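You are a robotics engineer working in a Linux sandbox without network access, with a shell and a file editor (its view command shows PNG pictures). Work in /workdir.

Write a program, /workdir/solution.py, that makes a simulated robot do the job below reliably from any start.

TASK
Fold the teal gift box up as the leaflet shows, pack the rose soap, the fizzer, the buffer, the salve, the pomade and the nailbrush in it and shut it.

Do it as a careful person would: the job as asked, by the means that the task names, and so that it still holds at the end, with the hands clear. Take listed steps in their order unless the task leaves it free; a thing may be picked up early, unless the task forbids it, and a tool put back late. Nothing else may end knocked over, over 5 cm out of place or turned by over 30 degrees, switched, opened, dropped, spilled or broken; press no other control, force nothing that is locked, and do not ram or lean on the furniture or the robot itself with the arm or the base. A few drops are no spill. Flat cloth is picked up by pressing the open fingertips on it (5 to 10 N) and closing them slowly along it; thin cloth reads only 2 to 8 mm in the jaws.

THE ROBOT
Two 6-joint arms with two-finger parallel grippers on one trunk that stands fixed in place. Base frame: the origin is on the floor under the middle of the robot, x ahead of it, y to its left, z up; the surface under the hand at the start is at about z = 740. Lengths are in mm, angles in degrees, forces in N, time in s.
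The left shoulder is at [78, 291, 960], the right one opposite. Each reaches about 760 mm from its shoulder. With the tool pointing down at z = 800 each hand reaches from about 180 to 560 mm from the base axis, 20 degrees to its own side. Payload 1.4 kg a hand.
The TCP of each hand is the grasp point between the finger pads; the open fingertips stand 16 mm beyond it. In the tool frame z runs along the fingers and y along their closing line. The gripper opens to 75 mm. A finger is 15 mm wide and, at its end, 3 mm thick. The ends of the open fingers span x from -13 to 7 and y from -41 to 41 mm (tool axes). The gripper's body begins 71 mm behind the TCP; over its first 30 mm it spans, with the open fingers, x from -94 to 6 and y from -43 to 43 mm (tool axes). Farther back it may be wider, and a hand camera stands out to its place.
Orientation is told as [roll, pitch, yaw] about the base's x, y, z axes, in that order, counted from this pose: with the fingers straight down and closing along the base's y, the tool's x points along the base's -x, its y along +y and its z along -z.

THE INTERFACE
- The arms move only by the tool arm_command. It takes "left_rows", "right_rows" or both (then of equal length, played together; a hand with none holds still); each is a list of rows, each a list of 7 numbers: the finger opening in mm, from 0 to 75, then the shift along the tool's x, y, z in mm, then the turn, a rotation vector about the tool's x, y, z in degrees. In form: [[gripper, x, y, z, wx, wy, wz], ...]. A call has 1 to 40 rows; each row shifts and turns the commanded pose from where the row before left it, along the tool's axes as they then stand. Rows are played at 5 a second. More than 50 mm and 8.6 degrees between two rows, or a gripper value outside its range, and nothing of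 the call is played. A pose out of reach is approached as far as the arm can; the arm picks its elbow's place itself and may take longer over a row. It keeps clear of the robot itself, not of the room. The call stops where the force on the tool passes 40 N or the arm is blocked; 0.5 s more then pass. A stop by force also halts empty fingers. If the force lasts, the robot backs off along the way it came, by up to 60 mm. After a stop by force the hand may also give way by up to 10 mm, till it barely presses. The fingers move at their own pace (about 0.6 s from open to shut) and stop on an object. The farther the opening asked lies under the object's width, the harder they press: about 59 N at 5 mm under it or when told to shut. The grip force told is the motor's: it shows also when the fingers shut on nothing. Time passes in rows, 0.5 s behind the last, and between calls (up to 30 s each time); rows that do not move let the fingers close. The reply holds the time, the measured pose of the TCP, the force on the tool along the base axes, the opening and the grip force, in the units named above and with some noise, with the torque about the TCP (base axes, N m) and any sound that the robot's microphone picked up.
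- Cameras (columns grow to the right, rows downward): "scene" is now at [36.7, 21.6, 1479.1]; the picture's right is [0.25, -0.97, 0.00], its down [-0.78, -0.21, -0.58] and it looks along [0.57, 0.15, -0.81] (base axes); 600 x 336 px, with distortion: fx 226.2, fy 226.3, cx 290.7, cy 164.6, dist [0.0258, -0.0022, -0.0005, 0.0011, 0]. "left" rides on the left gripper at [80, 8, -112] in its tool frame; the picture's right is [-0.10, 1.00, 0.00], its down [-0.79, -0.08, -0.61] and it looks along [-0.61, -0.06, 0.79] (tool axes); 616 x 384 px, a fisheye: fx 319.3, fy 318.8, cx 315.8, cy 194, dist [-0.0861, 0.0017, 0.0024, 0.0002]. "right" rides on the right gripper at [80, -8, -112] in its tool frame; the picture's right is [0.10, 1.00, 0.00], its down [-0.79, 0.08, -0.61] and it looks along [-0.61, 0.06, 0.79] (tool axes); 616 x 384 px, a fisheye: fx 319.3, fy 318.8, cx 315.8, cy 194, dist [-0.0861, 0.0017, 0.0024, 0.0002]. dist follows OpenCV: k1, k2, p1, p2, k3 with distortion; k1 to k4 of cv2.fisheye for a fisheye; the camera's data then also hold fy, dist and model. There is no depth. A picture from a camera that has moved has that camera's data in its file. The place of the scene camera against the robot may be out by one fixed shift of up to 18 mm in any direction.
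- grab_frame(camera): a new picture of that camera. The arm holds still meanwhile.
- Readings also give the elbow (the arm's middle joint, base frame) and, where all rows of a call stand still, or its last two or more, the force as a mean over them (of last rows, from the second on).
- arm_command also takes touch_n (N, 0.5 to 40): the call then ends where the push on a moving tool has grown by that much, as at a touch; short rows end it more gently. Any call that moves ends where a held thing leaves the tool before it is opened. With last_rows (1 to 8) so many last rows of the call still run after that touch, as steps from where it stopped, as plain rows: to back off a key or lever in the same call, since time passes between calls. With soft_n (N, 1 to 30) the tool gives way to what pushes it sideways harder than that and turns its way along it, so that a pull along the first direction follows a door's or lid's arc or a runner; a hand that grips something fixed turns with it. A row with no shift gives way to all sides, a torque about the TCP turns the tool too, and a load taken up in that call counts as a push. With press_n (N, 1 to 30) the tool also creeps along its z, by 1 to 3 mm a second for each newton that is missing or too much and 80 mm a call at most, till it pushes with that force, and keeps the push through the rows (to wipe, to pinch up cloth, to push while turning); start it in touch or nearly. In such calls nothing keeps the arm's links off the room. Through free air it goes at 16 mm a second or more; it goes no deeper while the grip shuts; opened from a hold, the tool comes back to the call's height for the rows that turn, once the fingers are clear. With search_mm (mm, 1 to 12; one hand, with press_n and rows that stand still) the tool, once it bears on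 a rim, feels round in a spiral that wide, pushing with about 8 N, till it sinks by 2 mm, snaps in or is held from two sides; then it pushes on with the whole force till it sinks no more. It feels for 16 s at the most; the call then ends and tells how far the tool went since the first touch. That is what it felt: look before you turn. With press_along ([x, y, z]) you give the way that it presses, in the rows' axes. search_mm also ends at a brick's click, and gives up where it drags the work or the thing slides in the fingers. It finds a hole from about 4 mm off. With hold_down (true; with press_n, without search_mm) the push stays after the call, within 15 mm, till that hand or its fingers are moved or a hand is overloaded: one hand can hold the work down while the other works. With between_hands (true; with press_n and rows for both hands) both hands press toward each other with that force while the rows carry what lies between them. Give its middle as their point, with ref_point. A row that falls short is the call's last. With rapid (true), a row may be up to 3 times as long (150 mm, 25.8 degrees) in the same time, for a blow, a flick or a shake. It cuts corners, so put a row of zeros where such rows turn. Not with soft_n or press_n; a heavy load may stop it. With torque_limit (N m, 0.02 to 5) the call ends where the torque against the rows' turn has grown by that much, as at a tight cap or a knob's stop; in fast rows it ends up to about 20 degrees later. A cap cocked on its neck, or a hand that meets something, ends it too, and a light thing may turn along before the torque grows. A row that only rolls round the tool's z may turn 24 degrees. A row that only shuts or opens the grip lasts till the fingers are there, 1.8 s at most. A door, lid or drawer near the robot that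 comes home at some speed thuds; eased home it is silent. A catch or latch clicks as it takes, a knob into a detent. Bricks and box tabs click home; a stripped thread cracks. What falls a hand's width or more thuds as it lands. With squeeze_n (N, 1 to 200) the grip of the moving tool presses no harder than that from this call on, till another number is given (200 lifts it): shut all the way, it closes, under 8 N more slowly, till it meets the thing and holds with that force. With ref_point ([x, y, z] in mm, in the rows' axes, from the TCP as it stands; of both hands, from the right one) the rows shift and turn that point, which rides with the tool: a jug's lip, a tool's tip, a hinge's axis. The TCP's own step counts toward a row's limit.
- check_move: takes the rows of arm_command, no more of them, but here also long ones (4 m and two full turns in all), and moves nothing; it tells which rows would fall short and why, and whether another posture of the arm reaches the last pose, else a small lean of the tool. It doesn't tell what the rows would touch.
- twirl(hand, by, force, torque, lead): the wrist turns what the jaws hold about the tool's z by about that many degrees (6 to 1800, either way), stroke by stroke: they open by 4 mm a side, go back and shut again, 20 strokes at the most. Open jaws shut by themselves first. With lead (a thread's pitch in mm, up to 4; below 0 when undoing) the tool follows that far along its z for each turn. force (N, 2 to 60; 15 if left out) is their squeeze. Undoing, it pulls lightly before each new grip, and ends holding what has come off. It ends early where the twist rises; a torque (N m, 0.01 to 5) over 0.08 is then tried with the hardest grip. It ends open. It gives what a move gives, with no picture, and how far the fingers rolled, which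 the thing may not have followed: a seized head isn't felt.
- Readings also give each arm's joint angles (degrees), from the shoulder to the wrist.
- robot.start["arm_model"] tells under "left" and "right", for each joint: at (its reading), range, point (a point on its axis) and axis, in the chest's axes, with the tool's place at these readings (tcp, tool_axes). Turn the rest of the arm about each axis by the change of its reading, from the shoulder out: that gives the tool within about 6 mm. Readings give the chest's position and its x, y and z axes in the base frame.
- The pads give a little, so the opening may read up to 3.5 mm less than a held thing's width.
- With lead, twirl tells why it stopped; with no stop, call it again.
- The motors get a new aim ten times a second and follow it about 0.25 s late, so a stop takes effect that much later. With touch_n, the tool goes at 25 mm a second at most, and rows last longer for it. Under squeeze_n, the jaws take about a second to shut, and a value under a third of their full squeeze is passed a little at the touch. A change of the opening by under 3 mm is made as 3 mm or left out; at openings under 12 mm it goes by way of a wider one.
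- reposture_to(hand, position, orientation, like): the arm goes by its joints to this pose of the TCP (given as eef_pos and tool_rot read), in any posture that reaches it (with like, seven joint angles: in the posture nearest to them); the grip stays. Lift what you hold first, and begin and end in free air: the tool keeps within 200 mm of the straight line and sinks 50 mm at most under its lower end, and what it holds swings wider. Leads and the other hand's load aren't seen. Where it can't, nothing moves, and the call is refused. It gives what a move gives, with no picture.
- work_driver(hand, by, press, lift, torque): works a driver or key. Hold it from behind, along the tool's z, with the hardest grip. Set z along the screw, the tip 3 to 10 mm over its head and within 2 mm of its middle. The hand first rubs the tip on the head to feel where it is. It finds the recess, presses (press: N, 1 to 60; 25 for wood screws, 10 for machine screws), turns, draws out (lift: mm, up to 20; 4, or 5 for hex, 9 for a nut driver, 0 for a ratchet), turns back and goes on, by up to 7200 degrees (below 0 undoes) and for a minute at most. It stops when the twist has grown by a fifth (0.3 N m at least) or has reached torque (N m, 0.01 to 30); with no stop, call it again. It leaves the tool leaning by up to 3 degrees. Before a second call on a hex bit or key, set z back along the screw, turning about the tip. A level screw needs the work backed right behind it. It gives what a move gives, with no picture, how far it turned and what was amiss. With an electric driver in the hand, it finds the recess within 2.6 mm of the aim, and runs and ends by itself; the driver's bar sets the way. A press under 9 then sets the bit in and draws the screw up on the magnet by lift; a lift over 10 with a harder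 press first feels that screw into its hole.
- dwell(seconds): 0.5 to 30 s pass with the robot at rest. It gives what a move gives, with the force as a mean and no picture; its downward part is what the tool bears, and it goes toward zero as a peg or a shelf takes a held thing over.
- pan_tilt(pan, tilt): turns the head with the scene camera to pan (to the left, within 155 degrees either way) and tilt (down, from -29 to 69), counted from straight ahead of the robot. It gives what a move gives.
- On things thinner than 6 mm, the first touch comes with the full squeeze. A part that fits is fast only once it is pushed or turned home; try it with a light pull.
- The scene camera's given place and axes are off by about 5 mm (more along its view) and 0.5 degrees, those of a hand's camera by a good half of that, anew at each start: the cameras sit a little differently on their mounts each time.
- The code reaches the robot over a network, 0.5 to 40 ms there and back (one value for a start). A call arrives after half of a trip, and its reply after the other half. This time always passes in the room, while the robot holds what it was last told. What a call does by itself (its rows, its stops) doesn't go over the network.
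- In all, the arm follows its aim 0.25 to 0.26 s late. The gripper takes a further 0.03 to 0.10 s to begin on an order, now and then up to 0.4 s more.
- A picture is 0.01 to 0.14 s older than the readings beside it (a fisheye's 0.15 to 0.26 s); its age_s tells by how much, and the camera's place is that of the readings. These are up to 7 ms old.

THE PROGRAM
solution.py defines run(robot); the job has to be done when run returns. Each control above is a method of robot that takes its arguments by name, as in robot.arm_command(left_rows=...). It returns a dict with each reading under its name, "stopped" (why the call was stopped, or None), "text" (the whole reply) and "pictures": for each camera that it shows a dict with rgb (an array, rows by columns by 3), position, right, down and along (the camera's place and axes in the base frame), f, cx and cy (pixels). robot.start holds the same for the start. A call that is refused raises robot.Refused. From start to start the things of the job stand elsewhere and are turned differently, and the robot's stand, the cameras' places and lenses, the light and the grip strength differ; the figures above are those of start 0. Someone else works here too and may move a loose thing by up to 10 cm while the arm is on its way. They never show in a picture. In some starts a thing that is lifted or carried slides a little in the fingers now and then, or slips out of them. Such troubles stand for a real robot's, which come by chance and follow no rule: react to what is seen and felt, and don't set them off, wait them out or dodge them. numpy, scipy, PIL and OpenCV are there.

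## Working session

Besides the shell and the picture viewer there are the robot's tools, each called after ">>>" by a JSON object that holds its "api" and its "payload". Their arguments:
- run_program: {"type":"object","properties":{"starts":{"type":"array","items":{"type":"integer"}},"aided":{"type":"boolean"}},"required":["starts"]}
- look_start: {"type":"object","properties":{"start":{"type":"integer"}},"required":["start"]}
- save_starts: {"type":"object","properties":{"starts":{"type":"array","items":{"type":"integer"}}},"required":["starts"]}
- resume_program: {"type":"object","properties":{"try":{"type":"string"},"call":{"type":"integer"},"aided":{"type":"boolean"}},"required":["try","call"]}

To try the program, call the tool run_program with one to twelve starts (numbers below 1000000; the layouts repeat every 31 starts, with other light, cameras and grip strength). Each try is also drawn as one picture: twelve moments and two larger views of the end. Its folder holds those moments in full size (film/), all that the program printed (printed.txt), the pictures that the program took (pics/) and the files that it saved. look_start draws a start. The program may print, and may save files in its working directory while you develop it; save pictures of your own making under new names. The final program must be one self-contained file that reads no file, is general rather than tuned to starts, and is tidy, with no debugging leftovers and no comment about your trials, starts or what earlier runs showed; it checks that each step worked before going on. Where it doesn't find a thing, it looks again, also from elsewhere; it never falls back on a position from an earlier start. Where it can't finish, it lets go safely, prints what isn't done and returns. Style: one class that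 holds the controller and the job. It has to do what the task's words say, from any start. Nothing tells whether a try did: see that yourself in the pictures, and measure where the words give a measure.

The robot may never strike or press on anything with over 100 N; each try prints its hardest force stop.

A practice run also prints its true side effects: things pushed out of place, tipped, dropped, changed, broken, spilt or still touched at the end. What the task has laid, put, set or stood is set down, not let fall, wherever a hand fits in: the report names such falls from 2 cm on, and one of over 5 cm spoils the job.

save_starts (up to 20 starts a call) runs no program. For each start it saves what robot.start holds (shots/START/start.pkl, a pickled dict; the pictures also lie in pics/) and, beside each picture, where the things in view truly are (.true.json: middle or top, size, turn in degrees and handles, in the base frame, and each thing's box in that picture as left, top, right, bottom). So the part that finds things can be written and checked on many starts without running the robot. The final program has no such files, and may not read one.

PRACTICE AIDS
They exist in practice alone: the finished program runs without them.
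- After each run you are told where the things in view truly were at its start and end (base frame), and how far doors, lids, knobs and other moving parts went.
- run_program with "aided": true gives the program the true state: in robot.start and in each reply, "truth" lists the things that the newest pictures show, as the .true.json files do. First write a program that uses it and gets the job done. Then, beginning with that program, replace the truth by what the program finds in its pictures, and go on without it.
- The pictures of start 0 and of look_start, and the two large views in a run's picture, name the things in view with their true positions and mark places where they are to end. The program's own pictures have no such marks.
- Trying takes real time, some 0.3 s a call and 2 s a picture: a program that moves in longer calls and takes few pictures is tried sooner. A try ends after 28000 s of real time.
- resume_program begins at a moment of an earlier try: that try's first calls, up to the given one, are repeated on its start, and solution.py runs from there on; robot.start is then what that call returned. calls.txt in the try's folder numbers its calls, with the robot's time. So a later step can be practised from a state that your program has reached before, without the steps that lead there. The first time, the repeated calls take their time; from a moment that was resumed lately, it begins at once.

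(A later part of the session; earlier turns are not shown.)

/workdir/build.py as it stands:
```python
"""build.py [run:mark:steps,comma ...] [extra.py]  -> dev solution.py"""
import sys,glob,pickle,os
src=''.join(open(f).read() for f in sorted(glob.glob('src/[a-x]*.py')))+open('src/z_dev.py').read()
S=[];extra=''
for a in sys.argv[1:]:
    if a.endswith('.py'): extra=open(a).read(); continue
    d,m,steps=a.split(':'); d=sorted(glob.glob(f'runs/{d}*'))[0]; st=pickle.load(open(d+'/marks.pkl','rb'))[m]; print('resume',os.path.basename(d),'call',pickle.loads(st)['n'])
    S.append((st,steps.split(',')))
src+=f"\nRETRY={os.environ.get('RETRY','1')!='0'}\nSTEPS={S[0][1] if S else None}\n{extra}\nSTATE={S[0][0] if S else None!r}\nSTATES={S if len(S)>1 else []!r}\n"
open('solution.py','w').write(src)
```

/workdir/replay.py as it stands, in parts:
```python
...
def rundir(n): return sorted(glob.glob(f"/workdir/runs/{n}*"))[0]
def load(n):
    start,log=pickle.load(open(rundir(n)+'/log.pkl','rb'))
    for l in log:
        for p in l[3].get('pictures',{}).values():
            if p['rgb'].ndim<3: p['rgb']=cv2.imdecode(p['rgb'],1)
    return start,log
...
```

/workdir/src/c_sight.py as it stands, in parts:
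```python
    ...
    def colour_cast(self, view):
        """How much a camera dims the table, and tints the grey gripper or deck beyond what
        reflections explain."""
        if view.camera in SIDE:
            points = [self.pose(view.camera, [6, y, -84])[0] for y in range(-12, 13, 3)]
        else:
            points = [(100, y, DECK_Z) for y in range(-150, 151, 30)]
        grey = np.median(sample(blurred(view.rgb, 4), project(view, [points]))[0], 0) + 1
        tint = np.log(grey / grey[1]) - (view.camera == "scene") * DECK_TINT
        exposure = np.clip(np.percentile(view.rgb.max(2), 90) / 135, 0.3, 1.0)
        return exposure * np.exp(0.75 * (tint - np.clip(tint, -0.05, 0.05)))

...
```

```bash
cd /workdir && sed -i 's|90) / 135, 0.3, 1.0)|90) / 150, 0.3, 1.0)|' src/c_sight.py && cat > t43.py <<'E'
from replay import *
for spec in sys.argv[1:]:
    run_,a,b=spec.split(':'); start,log=pickle.load(open(rundir(run_)+'/log.pkl','rb')); print(spec)
    for n,k,A,o in log:
        if int(a)<=n<=int(b):
            if k=='arm_command': h='left' if 'left_rows' in A else 'right'
            print(n,k[:5],len(A.get(h+'_rows',[])),'ask%.0f'%A.get(h+'_rows',[[0]])[-1][0],A.get('squeeze_n'),h[0],np.array(o[h+'_eef_pos']),np.array(o[h+'_tool_rot']),'F',np.array(o[h+'_force']),'g',o[h+'_opening'],o[h+'_finger_force'],np.round(o[h+'_joint angles']).astype(int))
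E
python3 t43.py 113_start380:688:693 113_start380:720:724 113_start376:186:189 113_start382:234:239; grep -A8 "MISHAP 724" runs/113_start380/trace.txt | cut -c1-400 | tail -4
```

```text
113_start380:688:693
688 arm_c 4 ask37 13.0 l [307.3 146.7 758.5] [-18.7  -0.8 -89.6] F [-4.5  0.4 19.6] g 36.1 0.1 [ 33  41   0 106  49  79 -58]
689 arm_c 4 ask36 13.0 l [310.3 147.4 758.1] [-25.8   0.  -89.8] F [-4.7  1.9 18.1] g 35.8 0.0 [ 31  47   0  97  58  77 -61]
690 arm_c 4 ask33 13.0 l [314.2 148.3 756.1] [-32.1   0.1 -90.3] F [-5.4  2.1 17.9] g 31.9 0.0 [ 30  53   0  88  67  75 -64]
691 arm_c 4 ask31 13.0 l [317.7 149.2 754.4] [-39.3   0.5 -90.6] F [-6.3  2.  17.9] g 30.2 0.1 [ 28  61   0  78  77  73 -68]
692 arm_c 2 ask18 13.0 l [322.2 149.3 749.2] [-42.1   0.2 -90.6] F [-10.8   4.5  22.9] g 17.9 0.0 [ 28  65   0  73  81  72 -69]
693 arm_c 3 ask1 13.0 l [321.3 149.5 752.4] [-42.6   2.2 -88.8] F [-0.2 -1.   6.2] g 7.8 15.4 [ 28  66   0  72  82  72 -67]
113_start380:720:724
720 arm_c 4 ask36 13.0 l [307.5 126.6 757.9] [-25.4  -0.7 -89.6] F [-4.2  1.7 18.2] g 35.0 0.0 [ 34  48   0  95  58  75 -58]
721 arm_c 4 ask33 13.0 l [310.9 128.  757.2] [-32.7  -0.1 -89.8] F [-4.5  1.3 19.1] g 34.7 0.1 [ 32  55   0  85  68  73 -62]
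722 arm_c 4 ask31 13.0 l [314.3 128.5 754.6] [-38.6  -0.1 -90.2] F [-5.8  1.9 18.9] g 30.5 0.0 [ 31  61   0  77  76  71 -65]
723 arm_c 2 ask16 13.0 l [321.  128.9 748.2] [-41.2   0.  -90.4] F [-7.7  2.9 19.8] g 13.7 0.0 [ 30  66   0  71  81  71 -67]
724 arm_c 3 ask1 13.0 l [319.2 128.2 753.9] [-41.8   1.7 -88.5] F [-3.4  1.3  6.9] g 7.3 19.8 [ 30  66   0  70  82  71 -64]
113_start376:186:189
186 arm_c 7 ask64 None r [494.6 -71.4 763.6] [-2.2 -2.  90.6] F [-6.  -2.9  2.1] g 62.4 0.1 [ 32  64   0  55  57  90 -59]
187 arm_c 13 ask64 None r [493.5 -70.  753.3] [-1.9 -2.4 90.6] F [ 3.9  2.2 21.2] g 62.4 0.0 [ 32  65   0  56  56  89 -58]
188 arm_c 1 ask29 24.0 r [491.1 -69.  753.7] [-1.7 -2.6 90.7] F [ 0.1 -1.7 13.4] g 49.8 10.8 [ 32  65   0  57  56  89 -58]
189 dwell 0 ask0 None r [493.8 -70.  760.4] [-2.3 -2.3 90.6] F [2.9 1.7 1.9] g 44.0 2.3 [ 32  64   0  56  56  89 -58]
113_start382:234:239
234 arm_c 8 ask57 None r [499.2 -91.8 762.7] [ -2.4   1.7 -93.7] F [-1.4 -0.3  0.7] g 57.0 0.0 [ 20  57   0  70  54  88 113]
235 arm_c 1 ask57 None r [498.  -90.2 761. ] [ -2.7   1.9 -93.8] F [ 2.4  1.9 -0.4] g 57.0 0.1 [ 20  57   0  70  54  87 114]
236 arm_c 1 ask57 None r [498.  -89.7 761.7] [ -2.6   1.6 -93.8] F [ 1.7  0.5 -2.8] g 57.0 0.0 [ 20  57   0  70  54  88 114]
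237 arm_c 1 ask57 None r [500.  -88.5 763.4] [ -2.3   1.8 -93.8] F [-3.4 -1.1 -0.8] g 57.0 0.0 [ 20  57   0  70  54  88 114]
238 arm_c 13 ask57 None r [503.6 -91.1 755.4] [ -1.3   1.  -93.9] F [-0.3 -0.7 22.5] g 57.0 0.0 [ 20  58   0  70  52  89 114]
239 arm_c 1 ask22 24.0 r [500.9 -89.3 759.5] [ -2.1   1.8 -93.9] F [0.7 0.  0.6] g 53.0 0.0 [ 20  58   0  70  53  88 114]
 . 729 release l at -49 236 34 e 18 -4 -21 F -1 1 5 g70/70 f0 
 F395,-108/-1 look 740 l q0.97 far wing~-1(0) 
[2 g47 f9 e0 -1 -2 ][15 g46 f12 e-1 -2 -3 ][30 g27 f0 e-5 -3 -7 ] look 752 l q0.97 far wing~12(0) 
[2 g38 f15 e0 -0 -2 ][15 g38 f13 e-1 -1 -2 ][30 g37 f13 e-2 -1 -4 ][45 g36 f14 e-2 -3 -6 ][58 g35 f12 e-2 -3 -7 ] look 764 l q0.98 far wing~37(0) 
```

>>> {"api": "save_starts", "payload": {"starts": [403,404,405,406,407,408,409,410,411,412,413,414,415,416,417,418,419,420,421,422]}}

```text
shots/403: start.pkl, pics/000_scene.true.json, pics/000_right.true.json, pics/000_left.true.json
shots/404: start.pkl, pics/000_scene.true.json, pics/000_right.true.json, pics/000_left.true.json
shots/405: start.pkl, pics/000_scene.true.json, pics/000_right.true.json, pics/000_left.true.json
shots/406: start.pkl, pics/000_scene.true.json, pics/000_right.true.json, pics/000_left.true.json
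shots/407: start.pkl, pics/000_scene.true.json, pics/000_right.true.json, pics/000_left.true.json
shots/408: start.pkl, pics/000_scene.true.json, pics/000_right.true.json, pics/000_left.true.json
shots/409: start.pkl, pics/000_scene.true.json, pics/000_right.true.json, pics/000_left.true.json
shots/410: start.pkl, pics/000_scene.true.json, pics/000_right.true.json, pics/000_left.true.json
shots/411: start.pkl, pics/000_scene.true.json, pics/000_right.true.json, pics/000_left.true.json
shots/412: start.pkl, pics/000_scene.true.json, pics/000_right.true.json, pics/000_left.true.json
shots/413: start.pkl, pics/000_scene.true.json, pics/000_right.true.json, pics/000_left.true.json
shots/414: start.pkl, pics/000_scene.true.json, pics/000_right.true.json, pics/000_left.true.json
shots/415: start.pkl, pics/000_scene.true.json, pics/000_right.true.json, pics/000_left.true.json
shots/416: start.pkl, pics/000_scene.true.json, pics/000_right.true.json, pics/000_left.true.json
shots/417: start.pkl, pics/000_scene.true.json, pics/000_right.true.json, pics/000_left.true.json
shots/418: start.pkl, pics/000_scene.true.json, pics/000_right.true.json, pics/000_left.true.json
shots/419: start.pkl, pics/000_scene.true.json, pics/000_right.true.json, pics/000_left.true.json
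shots/420: start.pkl, pics/000_scene.true.json, pics/000_right.true.json, pics/000_left.true.json
shots/421: start.pkl, pics/000_scene.true.json, pics/000_right.true.json, pics/000_left.true.json
shots/422: start.pkl, pics/000_scene.true.json, pics/000_right.true.json, pics/000_left.true.json
```

```bash
cd /workdir && cat cam.py; cat cc.py | head -30; cat evc.py | head -40
```

```text
"""camera extremes over saved starts and runs"""
import glob,pickle,cv2,numpy as np,re
S={int(d.split('/')[1]):pickle.load(open(d,'rb')) for d in glob.glob('shots/*/start.pkl')}
ran=set()
for d in glob.glob('runs/08[89]*')+glob.glob('runs/09[124]*'):
    n=int(d.split('start')[1]); ran.add(n)
    if n not in S: S[n]=pickle.load(open(d+'/log.pkl','rb'))[0]
for kind in('scene','hand'):
    rows=[]
    for n,s in S.items():
        for c in(['scene'] if kind=='scene' else['left','right']):
            im=np.float32(s['pictures'][c]['rgb'])[20:-20,100:-100]; g=im[...,1]; b=cv2.GaussianBlur(im,(0,0),2)
            lo=cv2.GaussianBlur(g,(0,0),1.5); gr=np.hypot(*np.gradient(lo)); flat=(gr<0.7)&(b.min(2)>0.6*np.percentile(b.min(2),90))
            t=np.median(b[flat],0); noise=(im-b)[flat].std()
            e=gr>np.percentile(gr,99.3); sharp=np.percentile(np.hypot(*np.gradient(g))[e]/gr[e],85)
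            rows.append((f'{n}{c[0]}'+'*'*(n in ran),t[1],np.log(t[0]/t[1]),np.log(t[2]/t[1]),noise,sharp,s['pictures'][c]['f']))
    print(kind,len(rows))
    for i,k in enumerate('bright r b noise sharp f'.split(),1):
        rows.sort(key=lambda r:r[i]); f=lambda R:' '.join('%s:%.3g'%(r[0],round(r[i],2)) for r in R)
        print(' ',k,f(rows[:5]),'| med %.3g |'%rows[len(rows)//2][i],f(rows[-5:]))
P=np.array([[n,*s['pictures']['scene']['position']] for n,s in S.items()]); print(P[:,1:].min(0),P[:,1:].max(0))
"""colour cast of the hand cameras by the gripper's body, against the looks' quality"""
import glob,pickle,re,sys,cv2,numpy as np
rows=[]
for d in sorted(sum([glob.glob(f'runs/{p}*') for p in sys.argv[1:]],[])):
    start,log=pickle.load(open(d+'/log.pkl','rb')); tr=open(d+'/trace.txt').read()
    for h in('left','right'):
        P=[o['pictures'][h]['rgb'] for n,k,a,o in log if k=='grab_frame' and h in o['pictures']][::6]
        C=np.array([cv2.imdecode(p,1)[350:378,270:360].reshape(-1,3).mean(0) for p in P]); k=(C[:,1]+C[:,2])/2/C[:,0]
        q=np.array([float(x) for x in re.findall(r'look \d+ %s q([\d.]+)'%h[0],tr)]+[1])
        m=re.search(r'bring_lid_over %s[^\n]*\n look \d+ . q([\d.]+)'%h[0],tr)
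        rows.append((np.median(k),d[5:].replace('start',''),h[0],np.median(C,0).astype(int).tolist(),'sd%.2f'%k.std(),'q%.2f min%.2f'%(q.mean(),np.sort(q)[min(2,len(q)-1)]),m and m[1]))
rows.sort()
for r in rows[:4]+rows[4:-14:7]+rows[-14:]: print('%.2f'%r[0],*r[1:])
from replay import *
for n in sys.argv[1:]:
    r=Replay(n); d=BoxPacker(r); d.play=lambda **k:[a.queue.clear() for a in d.arms.values()]
    ca=d.calibrate_arm
    def f(h):
        ok=ca(h); print(n,h,ok,(len(d.misfit)-21)//6,'%.2f'%np.mean(d.misfit**2),d.arms[h].cal[[6,7,8,15,16,17,18,19,20]],end=' '); return ok
    d.calibrate_arm=f
    try: d.calibrate(); print(d.box[:2,3])
    except Exception as e: print(repr(e))
```

>>> {"api": "save_starts", "payload": {"starts": [423,424,425,426,427,428,429,430,431,432,433,434,435,436,437,438,439,440,441,442]}}

```text
shots/423: start.pkl, pics/000_scene.true.json, pics/000_right.true.json, pics/000_left.true.json
shots/424: start.pkl, pics/000_scene.true.json, pics/000_right.true.json, pics/000_left.true.json
shots/425: start.pkl, pics/000_scene.true.json, pics/000_right.true.json, pics/000_left.true.json
shots/426: start.pkl, pics/000_scene.true.json, pics/000_right.true.json, pics/000_left.true.json
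shots/427: start.pkl, pics/000_scene.true.json, pics/000_right.true.json, pics/000_left.true.json
shots/428: start.pkl, pics/000_scene.true.json, pics/000_right.true.json, pics/000_left.true.json
shots/429: start.pkl, pics/000_scene.true.json, pics/000_right.true.json, pics/000_left.true.json
shots/430: start.pkl, pics/000_scene.true.json, pics/000_right.true.json, pics/000_left.true.json
shots/431: start.pkl, pics/000_scene.true.json, pics/000_right.true.json, pics/000_left.true.json
shots/432: start.pkl, pics/000_scene.true.json, pics/000_right.true.json, pics/000_left.true.json
shots/433: start.pkl, pics/000_scene.true.json, pics/000_right.true.json, pics/000_left.true.json
shots/434: start.pkl, pics/000_scene.true.json, pics/000_right.true.json, pics/000_left.true.json
shots/435: start.pkl, pics/000_scene.true.json, pics/000_right.true.json, pics/000_left.true.json
shots/436: start.pkl, pics/000_scene.true.json, pics/000_right.true.json, pics/000_left.true.json
shots/437: start.pkl, pics/000_scene.true.json, pics/000_right.true.json, pics/000_left.true.json
shots/438: start.pkl, pics/000_scene.true.json, pics/000_right.true.json, pics/000_left.true.json
shots/439: start.pkl, pics/000_scene.true.json, pics/000_right.true.json, pics/000_left.true.json
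shots/440: start.pkl, pics/000_scene.true.json, pics/000_right.true.json, pics/000_left.true.json
shots/441: start.pkl, pics/000_scene.true.json, pics/000_right.true.json, pics/000_left.true.json
shots/442: start.pkl, pics/000_scene.true.json, pics/000_right.true.json, pics/000_left.true.json
```

>>> {"api": "save_starts", "payload": {"starts": [443,444,445,446,447,448,449,450,451,452,453,454,455,456,457,458,459,460,461,462]}}

```text
shots/443: start.pkl, pics/000_scene.true.json, pics/000_right.true.json, pics/000_left.true.json
shots/444: start.pkl, pics/000_scene.true.json, pics/000_right.true.json, pics/000_left.true.json
shots/445: start.pkl, pics/000_scene.true.json, pics/000_right.true.json, pics/000_left.true.json
shots/446: start.pkl, pics/000_scene.true.json, pics/000_right.true.json, pics/000_left.true.json
shots/447: start.pkl, pics/000_scene.true.json, pics/000_right.true.json, pics/000_left.true.json
shots/448: start.pkl, pics/000_scene.true.json, pics/000_right.true.json, pics/000_left.true.json
shots/449: start.pkl, pics/000_scene.true.json, pics/000_right.true.json, pics/000_left.true.json
shots/450: start.pkl, pics/000_scene.true.json, pics/000_right.true.json, pics/000_left.true.json
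shots/451: start.pkl, pics/000_scene.true.json, pics/000_right.true.json, pics/000_left.true.json
shots/452: start.pkl, pics/000_scene.true.json, pics/000_right.true.json, pics/000_left.true.json
shots/453: start.pkl, pics/000_scene.true.json, pics/000_right.true.json, pics/000_left.true.json
shots/454: start.pkl, pics/000_scene.true.json, pics/000_right.true.json, pics/000_left.true.json
shots/455: start.pkl, pics/000_scene.true.json, pics/000_right.true.json, pics/000_left.true.json
shots/456: start.pkl, pics/000_scene.true.json, pics/000_right.true.json, pics/000_left.true.json
shots/457: start.pkl, pics/000_scene.true.json, pics/000_right.true.json, pics/000_left.true.json
shots/458: start.pkl, pics/000_scene.true.json, pics/000_right.true.json, pics/000_left.true.json
shots/459: start.pkl, pics/000_scene.true.json, pics/000_right.true.json, pics/000_left.true.json
shots/460: start.pkl, pics/000_scene.true.json, pics/000_right.true.json, pics/000_left.true.json
shots/461: start.pkl, pics/000_scene.true.json, pics/000_right.true.json, pics/000_left.true.json
shots/462: start.pkl, pics/000_scene.true.json, pics/000_right.true.json, pics/000_left.true.json
```

>>> {"api": "save_starts", "payload": {"starts": [463,464,465,466,467,468,469,470,471,472,473,474,475,476,477,478,479,480,481,482]}}

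```text
shots/463: start.pkl, pics/000_scene.true.json, pics/000_right.true.json, pics/000_left.true.json
shots/464: start.pkl, pics/000_scene.true.json, pics/000_right.true.json, pics/000_left.true.json
shots/465: start.pkl, pics/000_scene.true.json, pics/000_right.true.json, pics/000_left.true.json
shots/466: start.pkl, pics/000_scene.true.json, pics/000_right.true.json, pics/000_left.true.json
shots/467: start.pkl, pics/000_scene.true.json, pics/000_right.true.json, pics/000_left.true.json
shots/468: start.pkl, pics/000_scene.true.json, pics/000_right.true.json, pics/000_left.true.json
shots/469: start.pkl, pics/000_scene.true.json, pics/000_right.true.json, pics/000_left.true.json
shots/470: start.pkl, pics/000_scene.true.json, pics/000_right.true.json, pics/000_left.true.json
shots/471: start.pkl, pics/000_scene.true.json, pics/000_right.true.json, pics/000_left.true.json
shots/472: start.pkl, pics/000_scene.true.json, pics/000_right.true.json, pics/000_left.true.json
shots/473: start.pkl, pics/000_scene.true.json, pics/000_right.true.json, pics/000_left.true.json
shots/474: start.pkl, pics/000_scene.true.json, pics/000_right.true.json, pics/000_left.true.json
shots/475: start.pkl, pics/000_scene.true.json, pics/000_right.true.json, pics/000_left.true.json
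shots/476: start.pkl, pics/000_scene.true.json, pics/000_right.true.json, pics/000_left.true.json
shots/477: start.pkl, pics/000_scene.true.json, pics/000_right.true.json, pics/000_left.true.json
shots/478: start.pkl, pics/000_scene.true.json, pics/000_right.true.json, pics/000_left.true.json
shots/479: start.pkl, pics/000_scene.true.json, pics/000_right.true.json, pics/000_left.true.json
shots/480: start.pkl, pics/000_scene.true.json, pics/000_right.true.json, pics/000_left.true.json
shots/481: start.pkl, pics/000_scene.true.json, pics/000_right.true.json, pics/000_left.true.json
shots/482: start.pkl, pics/000_scene.true.json, pics/000_right.true.json, pics/000_left.true.json
```

>>> {"api": "save_starts", "payload": {"starts": [483,484,485,486,487,488,489,490,491,492,493,494,495,496,497,498,499,500,501,502]}}

```text
shots/483: start.pkl, pics/000_scene.true.json, pics/000_right.true.json, pics/000_left.true.json
shots/484: start.pkl, pics/000_scene.true.json, pics/000_right.true.json, pics/000_left.true.json
shots/485: start.pkl, pics/000_scene.true.json, pics/000_right.true.json, pics/000_left.true.json
shots/486: start.pkl, pics/000_scene.true.json, pics/000_right.true.json, pics/000_left.true.json
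shots/487: start.pkl, pics/000_scene.true.json, pics/000_right.true.json, pics/000_left.true.json
shots/488: start.pkl, pics/000_scene.true.json, pics/000_right.true.json, pics/000_left.true.json
shots/489: start.pkl, pics/000_scene.true.json, pics/000_right.true.json, pics/000_left.true.json
shots/490: start.pkl, pics/000_scene.true.json, pics/000_right.true.json, pics/000_left.true.json
shots/491: start.pkl, pics/000_scene.true.json, pics/000_right.true.json, pics/000_left.true.json
shots/492: start.pkl, pics/000_scene.true.json, pics/000_right.true.json, pics/000_left.true.json
shots/493: start.pkl, pics/000_scene.true.json, pics/000_right.true.json, pics/000_left.true.json
shots/494: start.pkl, pics/000_scene.true.json, pics/000_right.true.json, pics/000_left.true.json
shots/495: start.pkl, pics/000_scene.true.json, pics/000_right.true.json, pics/000_left.true.json
shots/496: start.pkl, pics/000_scene.true.json, pics/000_right.true.json, pics/000_left.true.json
shots/497: start.pkl, pics/000_scene.true.json, pics/000_right.true.json, pics/000_left.true.json
shots/498: start.pkl, pics/000_scene.true.json, pics/000_right.true.json, pics/000_left.true.json
shots/499: start.pkl, pics/000_scene.true.json, pics/000_right.true.json, pics/000_left.true.json
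shots/500: start.pkl, pics/000_scene.true.json, pics/000_right.true.json, pics/000_left.true.json
shots/501: start.pkl, pics/000_scene.true.json, pics/000_right.true.json, pics/000_left.true.json
shots/502: start.pkl, pics/000_scene.true.json, pics/000_right.true.json, pics/000_left.true.json
```

>>> {"api": "save_starts", "payload": {"starts": [503,504,505,506,507,508,509,510,511,512,513,514,515,516,517,518,519,520,521,522]}}

```text
shots/503: start.pkl, pics/000_scene.true.json, pics/000_right.true.json, pics/000_left.true.json
shots/504: start.pkl, pics/000_scene.true.json, pics/000_right.true.json, pics/000_left.true.json
shots/505: start.pkl, pics/000_scene.true.json, pics/000_right.true.json, pics/000_left.true.json
shots/506: start.pkl, pics/000_scene.true.json, pics/000_right.true.json, pics/000_left.true.json
shots/507: start.pkl, pics/000_scene.true.json, pics/000_right.true.json, pics/000_left.true.json
shots/508: start.pkl, pics/000_scene.true.json, pics/000_right.true.json, pics/000_left.true.json
shots/509: start.pkl, pics/000_scene.true.json, pics/000_right.true.json, pics/000_left.true.json
shots/510: start.pkl, pics/000_scene.true.json, pics/000_right.true.json, pics/000_left.true.json
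shots/511: start.pkl, pics/000_scene.true.json, pics/000_right.true.json, pics/000_left.true.json
shots/512: start.pkl, pics/000_scene.true.json, pics/000_right.true.json, pics/000_left.true.json
shots/513: start.pkl, pics/000_scene.true.json, pics/000_right.true.json, pics/000_left.true.json
shots/514: start.pkl, pics/000_scene.true.json, pics/000_right.true.json, pics/000_left.true.json
shots/515: start.pkl, pics/000_scene.true.json, pics/000_right.true.json, pics/000_left.true.json
shots/516: start.pkl, pics/000_scene.true.json, pics/000_right.true.json, pics/000_left.true.json
shots/517: start.pkl, pics/000_scene.true.json, pics/000_right.true.json, pics/000_left.true.json
shots/518: start.pkl, pics/000_scene.true.json, pics/000_right.true.json, pics/000_left.true.json
shots/519: start.pkl, pics/000_scene.true.json, pics/000_right.true.json, pics/000_left.true.json
shots/520: start.pkl, pics/000_scene.true.json, pics/000_right.true.json, pics/000_left.true.json
shots/521: start.pkl, pics/000_scene.true.json, pics/000_right.true.json, pics/000_left.true.json
shots/522: start.pkl, pics/000_scene.true.json, pics/000_right.true.json, pics/000_left.true.json
```

>>> {"api": "save_starts", "payload": {"starts": [523,524,525,526,527,528,529,530,531,532,533,534,535,536,537,538,539,540,541,542]}}

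```text
shots/523: start.pkl, pics/000_scene.true.json, pics/000_right.true.json, pics/000_left.true.json
shots/524: start.pkl, pics/000_scene.true.json, pics/000_right.true.json, pics/000_left.true.json
shots/525: start.pkl, pics/000_scene.true.json, pics/000_right.true.json, pics/000_left.true.json
shots/526: start.pkl, pics/000_scene.true.json, pics/000_right.true.json, pics/000_left.true.json
shots/527: start.pkl, pics/000_scene.true.json, pics/000_right.true.json, pics/000_left.true.json
shots/528: start.pkl, pics/000_scene.true.json, pics/000_right.true.json, pics/000_left.true.json
shots/529: start.pkl, pics/000_scene.true.json, pics/000_right.true.json, pics/000_left.true.json
shots/530: start.pkl, pics/000_scene.true.json, pics/000_right.true.json, pics/000_left.true.json
shots/531: start.pkl, pics/000_scene.true.json, pics/000_right.true.json, pics/000_left.true.json
shots/532: start.pkl, pics/000_scene.true.json, pics/000_right.true.json, pics/000_left.true.json
shots/533: start.pkl, pics/000_scene.true.json, pics/000_right.true.json, pics/000_left.true.json
shots/534: start.pkl, pics/000_scene.true.json, pics/000_right.true.json, pics/000_left.true.json
shots/535: start.pkl, pics/000_scene.true.json, pics/000_right.true.json, pics/000_left.true.json
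shots/536: start.pkl, pics/000_scene.true.json, pics/000_right.true.json, pics/000_left.true.json
shots/537: start.pkl, pics/000_scene.true.json, pics/000_right.true.json, pics/000_left.true.json
shots/538: start.pkl, pics/000_scene.true.json, pics/000_right.true.json, pics/000_left.true.json
shots/539: start.pkl, pics/000_scene.true.json, pics/000_right.true.json, pics/000_left.true.json
shots/540: start.pkl, pics/000_scene.true.json, pics/000_right.true.json, pics/000_left.true.json
shots/541: start.pkl, pics/000_scene.true.json, pics/000_right.true.json, pics/000_left.true.json
shots/542: start.pkl, pics/000_scene.true.json, pics/000_right.true.json, pics/000_left.true.json
```

>>> {"api": "save_starts", "payload": {"starts": [543,544,545,546,547,548,549,550,551,552,553,554,555,556,557,558,559,560,561,562]}}

```text
shots/543: start.pkl, pics/000_scene.true.json, pics/000_right.true.json, pics/000_left.true.json
shots/544: start.pkl, pics/000_scene.true.json, pics/000_right.true.json, pics/000_left.true.json
shots/545: start.pkl, pics/000_scene.true.json, pics/000_right.true.json, pics/000_left.true.json
shots/546: start.pkl, pics/000_scene.true.json, pics/000_right.true.json, pics/000_left.true.json
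shots/547: start.pkl, pics/000_scene.true.json, pics/000_right.true.json, pics/000_left.true.json
shots/548: start.pkl, pics/000_scene.true.json, pics/000_right.true.json, pics/000_left.true.json
shots/549: start.pkl, pics/000_scene.true.json, pics/000_right.true.json, pics/000_left.true.json
shots/550: start.pkl, pics/000_scene.true.json, pics/000_right.true.json, pics/000_left.true.json
shots/551: start.pkl, pics/000_scene.true.json, pics/000_right.true.json, pics/000_left.true.json
shots/552: start.pkl, pics/000_scene.true.json, pics/000_right.true.json, pics/000_left.true.json
shots/553: start.pkl, pics/000_scene.true.json, pics/000_right.true.json, pics/000_left.true.json
shots/554: start.pkl, pics/000_scene.true.json, pics/000_right.true.json, pics/000_left.true.json
shots/555: start.pkl, pics/000_scene.true.json, pics/000_right.true.json, pics/000_left.true.json
shots/556: start.pkl, pics/000_scene.true.json, pics/000_right.true.json, pics/000_left.true.json
shots/557: start.pkl, pics/000_scene.true.json, pics/000_right.true.json, pics/000_left.true.json
shots/558: start.pkl, pics/000_scene.true.json, pics/000_right.true.json, pics/000_left.true.json
shots/559: start.pkl, pics/000_scene.true.json, pics/000_right.true.json, pics/000_left.true.json
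shots/560: start.pkl, pics/000_scene.true.json, pics/000_right.true.json, pics/000_left.true.json
shots/561: start.pkl, pics/000_scene.true.json, pics/000_right.true.json, pics/000_left.true.json
shots/562: start.pkl, pics/000_scene.true.json, pics/000_right.true.json, pics/000_left.true.json
```

```bash
cd /workdir && sed -i "s|glob.glob('runs/09\[124\]\*')|glob.glob('runs/09[124]*')+glob.glob('runs/10[019]*')+glob.glob('runs/113*')|; s|rows\[:5\]|rows[:6]|; s|rows\[-5:\]|rows[-6:]|" cam.py && python3 cam.py
```

```text
scene 380
  bright 154s*:91.6 319s*:93.7 235s*:98.2 296s*:98.4 479s:99.1 273s:99.7 | med 129 | 499s:162 23s:164 17s:169 147s*:172 1009s:175 35s:178
  r 1000s*:-0.07 368s*:-0.06 2s:-0.03 42s*:-0.01 237s:-0.01 1009s:-0 | med 0.0892 | 505s:0.18 254s:0.19 227s*:0.19 545s:0.2 439s:0.22 498s:0.22
  b 498s:-0.27 38s:-0.23 254s:-0.22 486s:-0.22 214s*:-0.22 232s:-0.22 | med -0.132 | 420s:0 37s*:0.01 368s*:0.01 32s*:0.02 192s*:0.02 393s*:0.04
  noise 263s:1.24 545s:1.27 46s*:1.29 418s:1.32 512s:1.35 423s:1.37 | med 2.06 | 331s*:3.14 278s:3.17 298s:3.25 1016s*:3.41 420s:3.59 285s*:3.88
  sharp 332s*:2.09 284s*:2.1 147s*:2.1 234s:2.11 141s*:2.11 263s:2.11 | med 2.45 | 199s*:2.88 9s*:2.89 1017s:2.9 440s:2.92 230s:2.94 279s:2.97
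  f 319s*:202 349s*:202 1007s*:203 135s*:203 256s:203 281s:204 | med 244 | 264s:284 200s*:284 186s*:284 477s:285 524s:285 22s:285
hand 760
  bright 384r*:78.5 50r*:80.2 4l:90.9 186r*:94.4 331r*:94.6 461r:96.6 | med 134 | 475l:181 1007l*:181 406l:183 295l*:186 547l:187 23l:194
  r 195r*:-0.15 446r:-0.03 296l*:0 288r:0.01 333r*:0.01 529r:0.01 | med 0.0954 | 422r:0.18 292r:0.18 12r:0.18 336l*:0.19 376r*:0.2 253r*:0.2
  b 554r:-0.25 376r*:-0.25 12r:-0.24 505l:-0.24 494l:-0.23 175r*:-0.23 | med -0.149 | 509l:-0.05 226r:-0.04 483r:-0.04 9r*:-0.04 560r:-0.04 195r*:0.01
  noise 538l:0.78 246l:0.8 163l*:0.8 460r:0.81 343l*:0.82 1004l:0.83 | med 1.57 | 172l*:2.65 424l:2.69 20r:2.7 285r*:2.7 487r:2.7 251r*:2.99
  sharp 148l*:1.54 1017r:1.54 554l:1.55 239r:1.56 562r:1.56 267r*:1.56 | med 1.98 | 498l:2.42 557r:2.43 1004r:2.45 229l:2.46 432r:2.47 215r*:2.57
  f 148l*:319 1017r:319 554l:319 239r:319 562r:319 267r*:319 | med 319 | 498l:319 557r:319 1004r:319 229l:319 432r:319 215r*:319
[  13.5  -42.  1460.1] [  47.1   37.8 1490.2]
```

```bash
cd /workdir && python3 build.py && N=0 python3 mock.py 5 | grep -E "FAIL|calls"
```

```text
calls 631 time 1216 warnings 24
```

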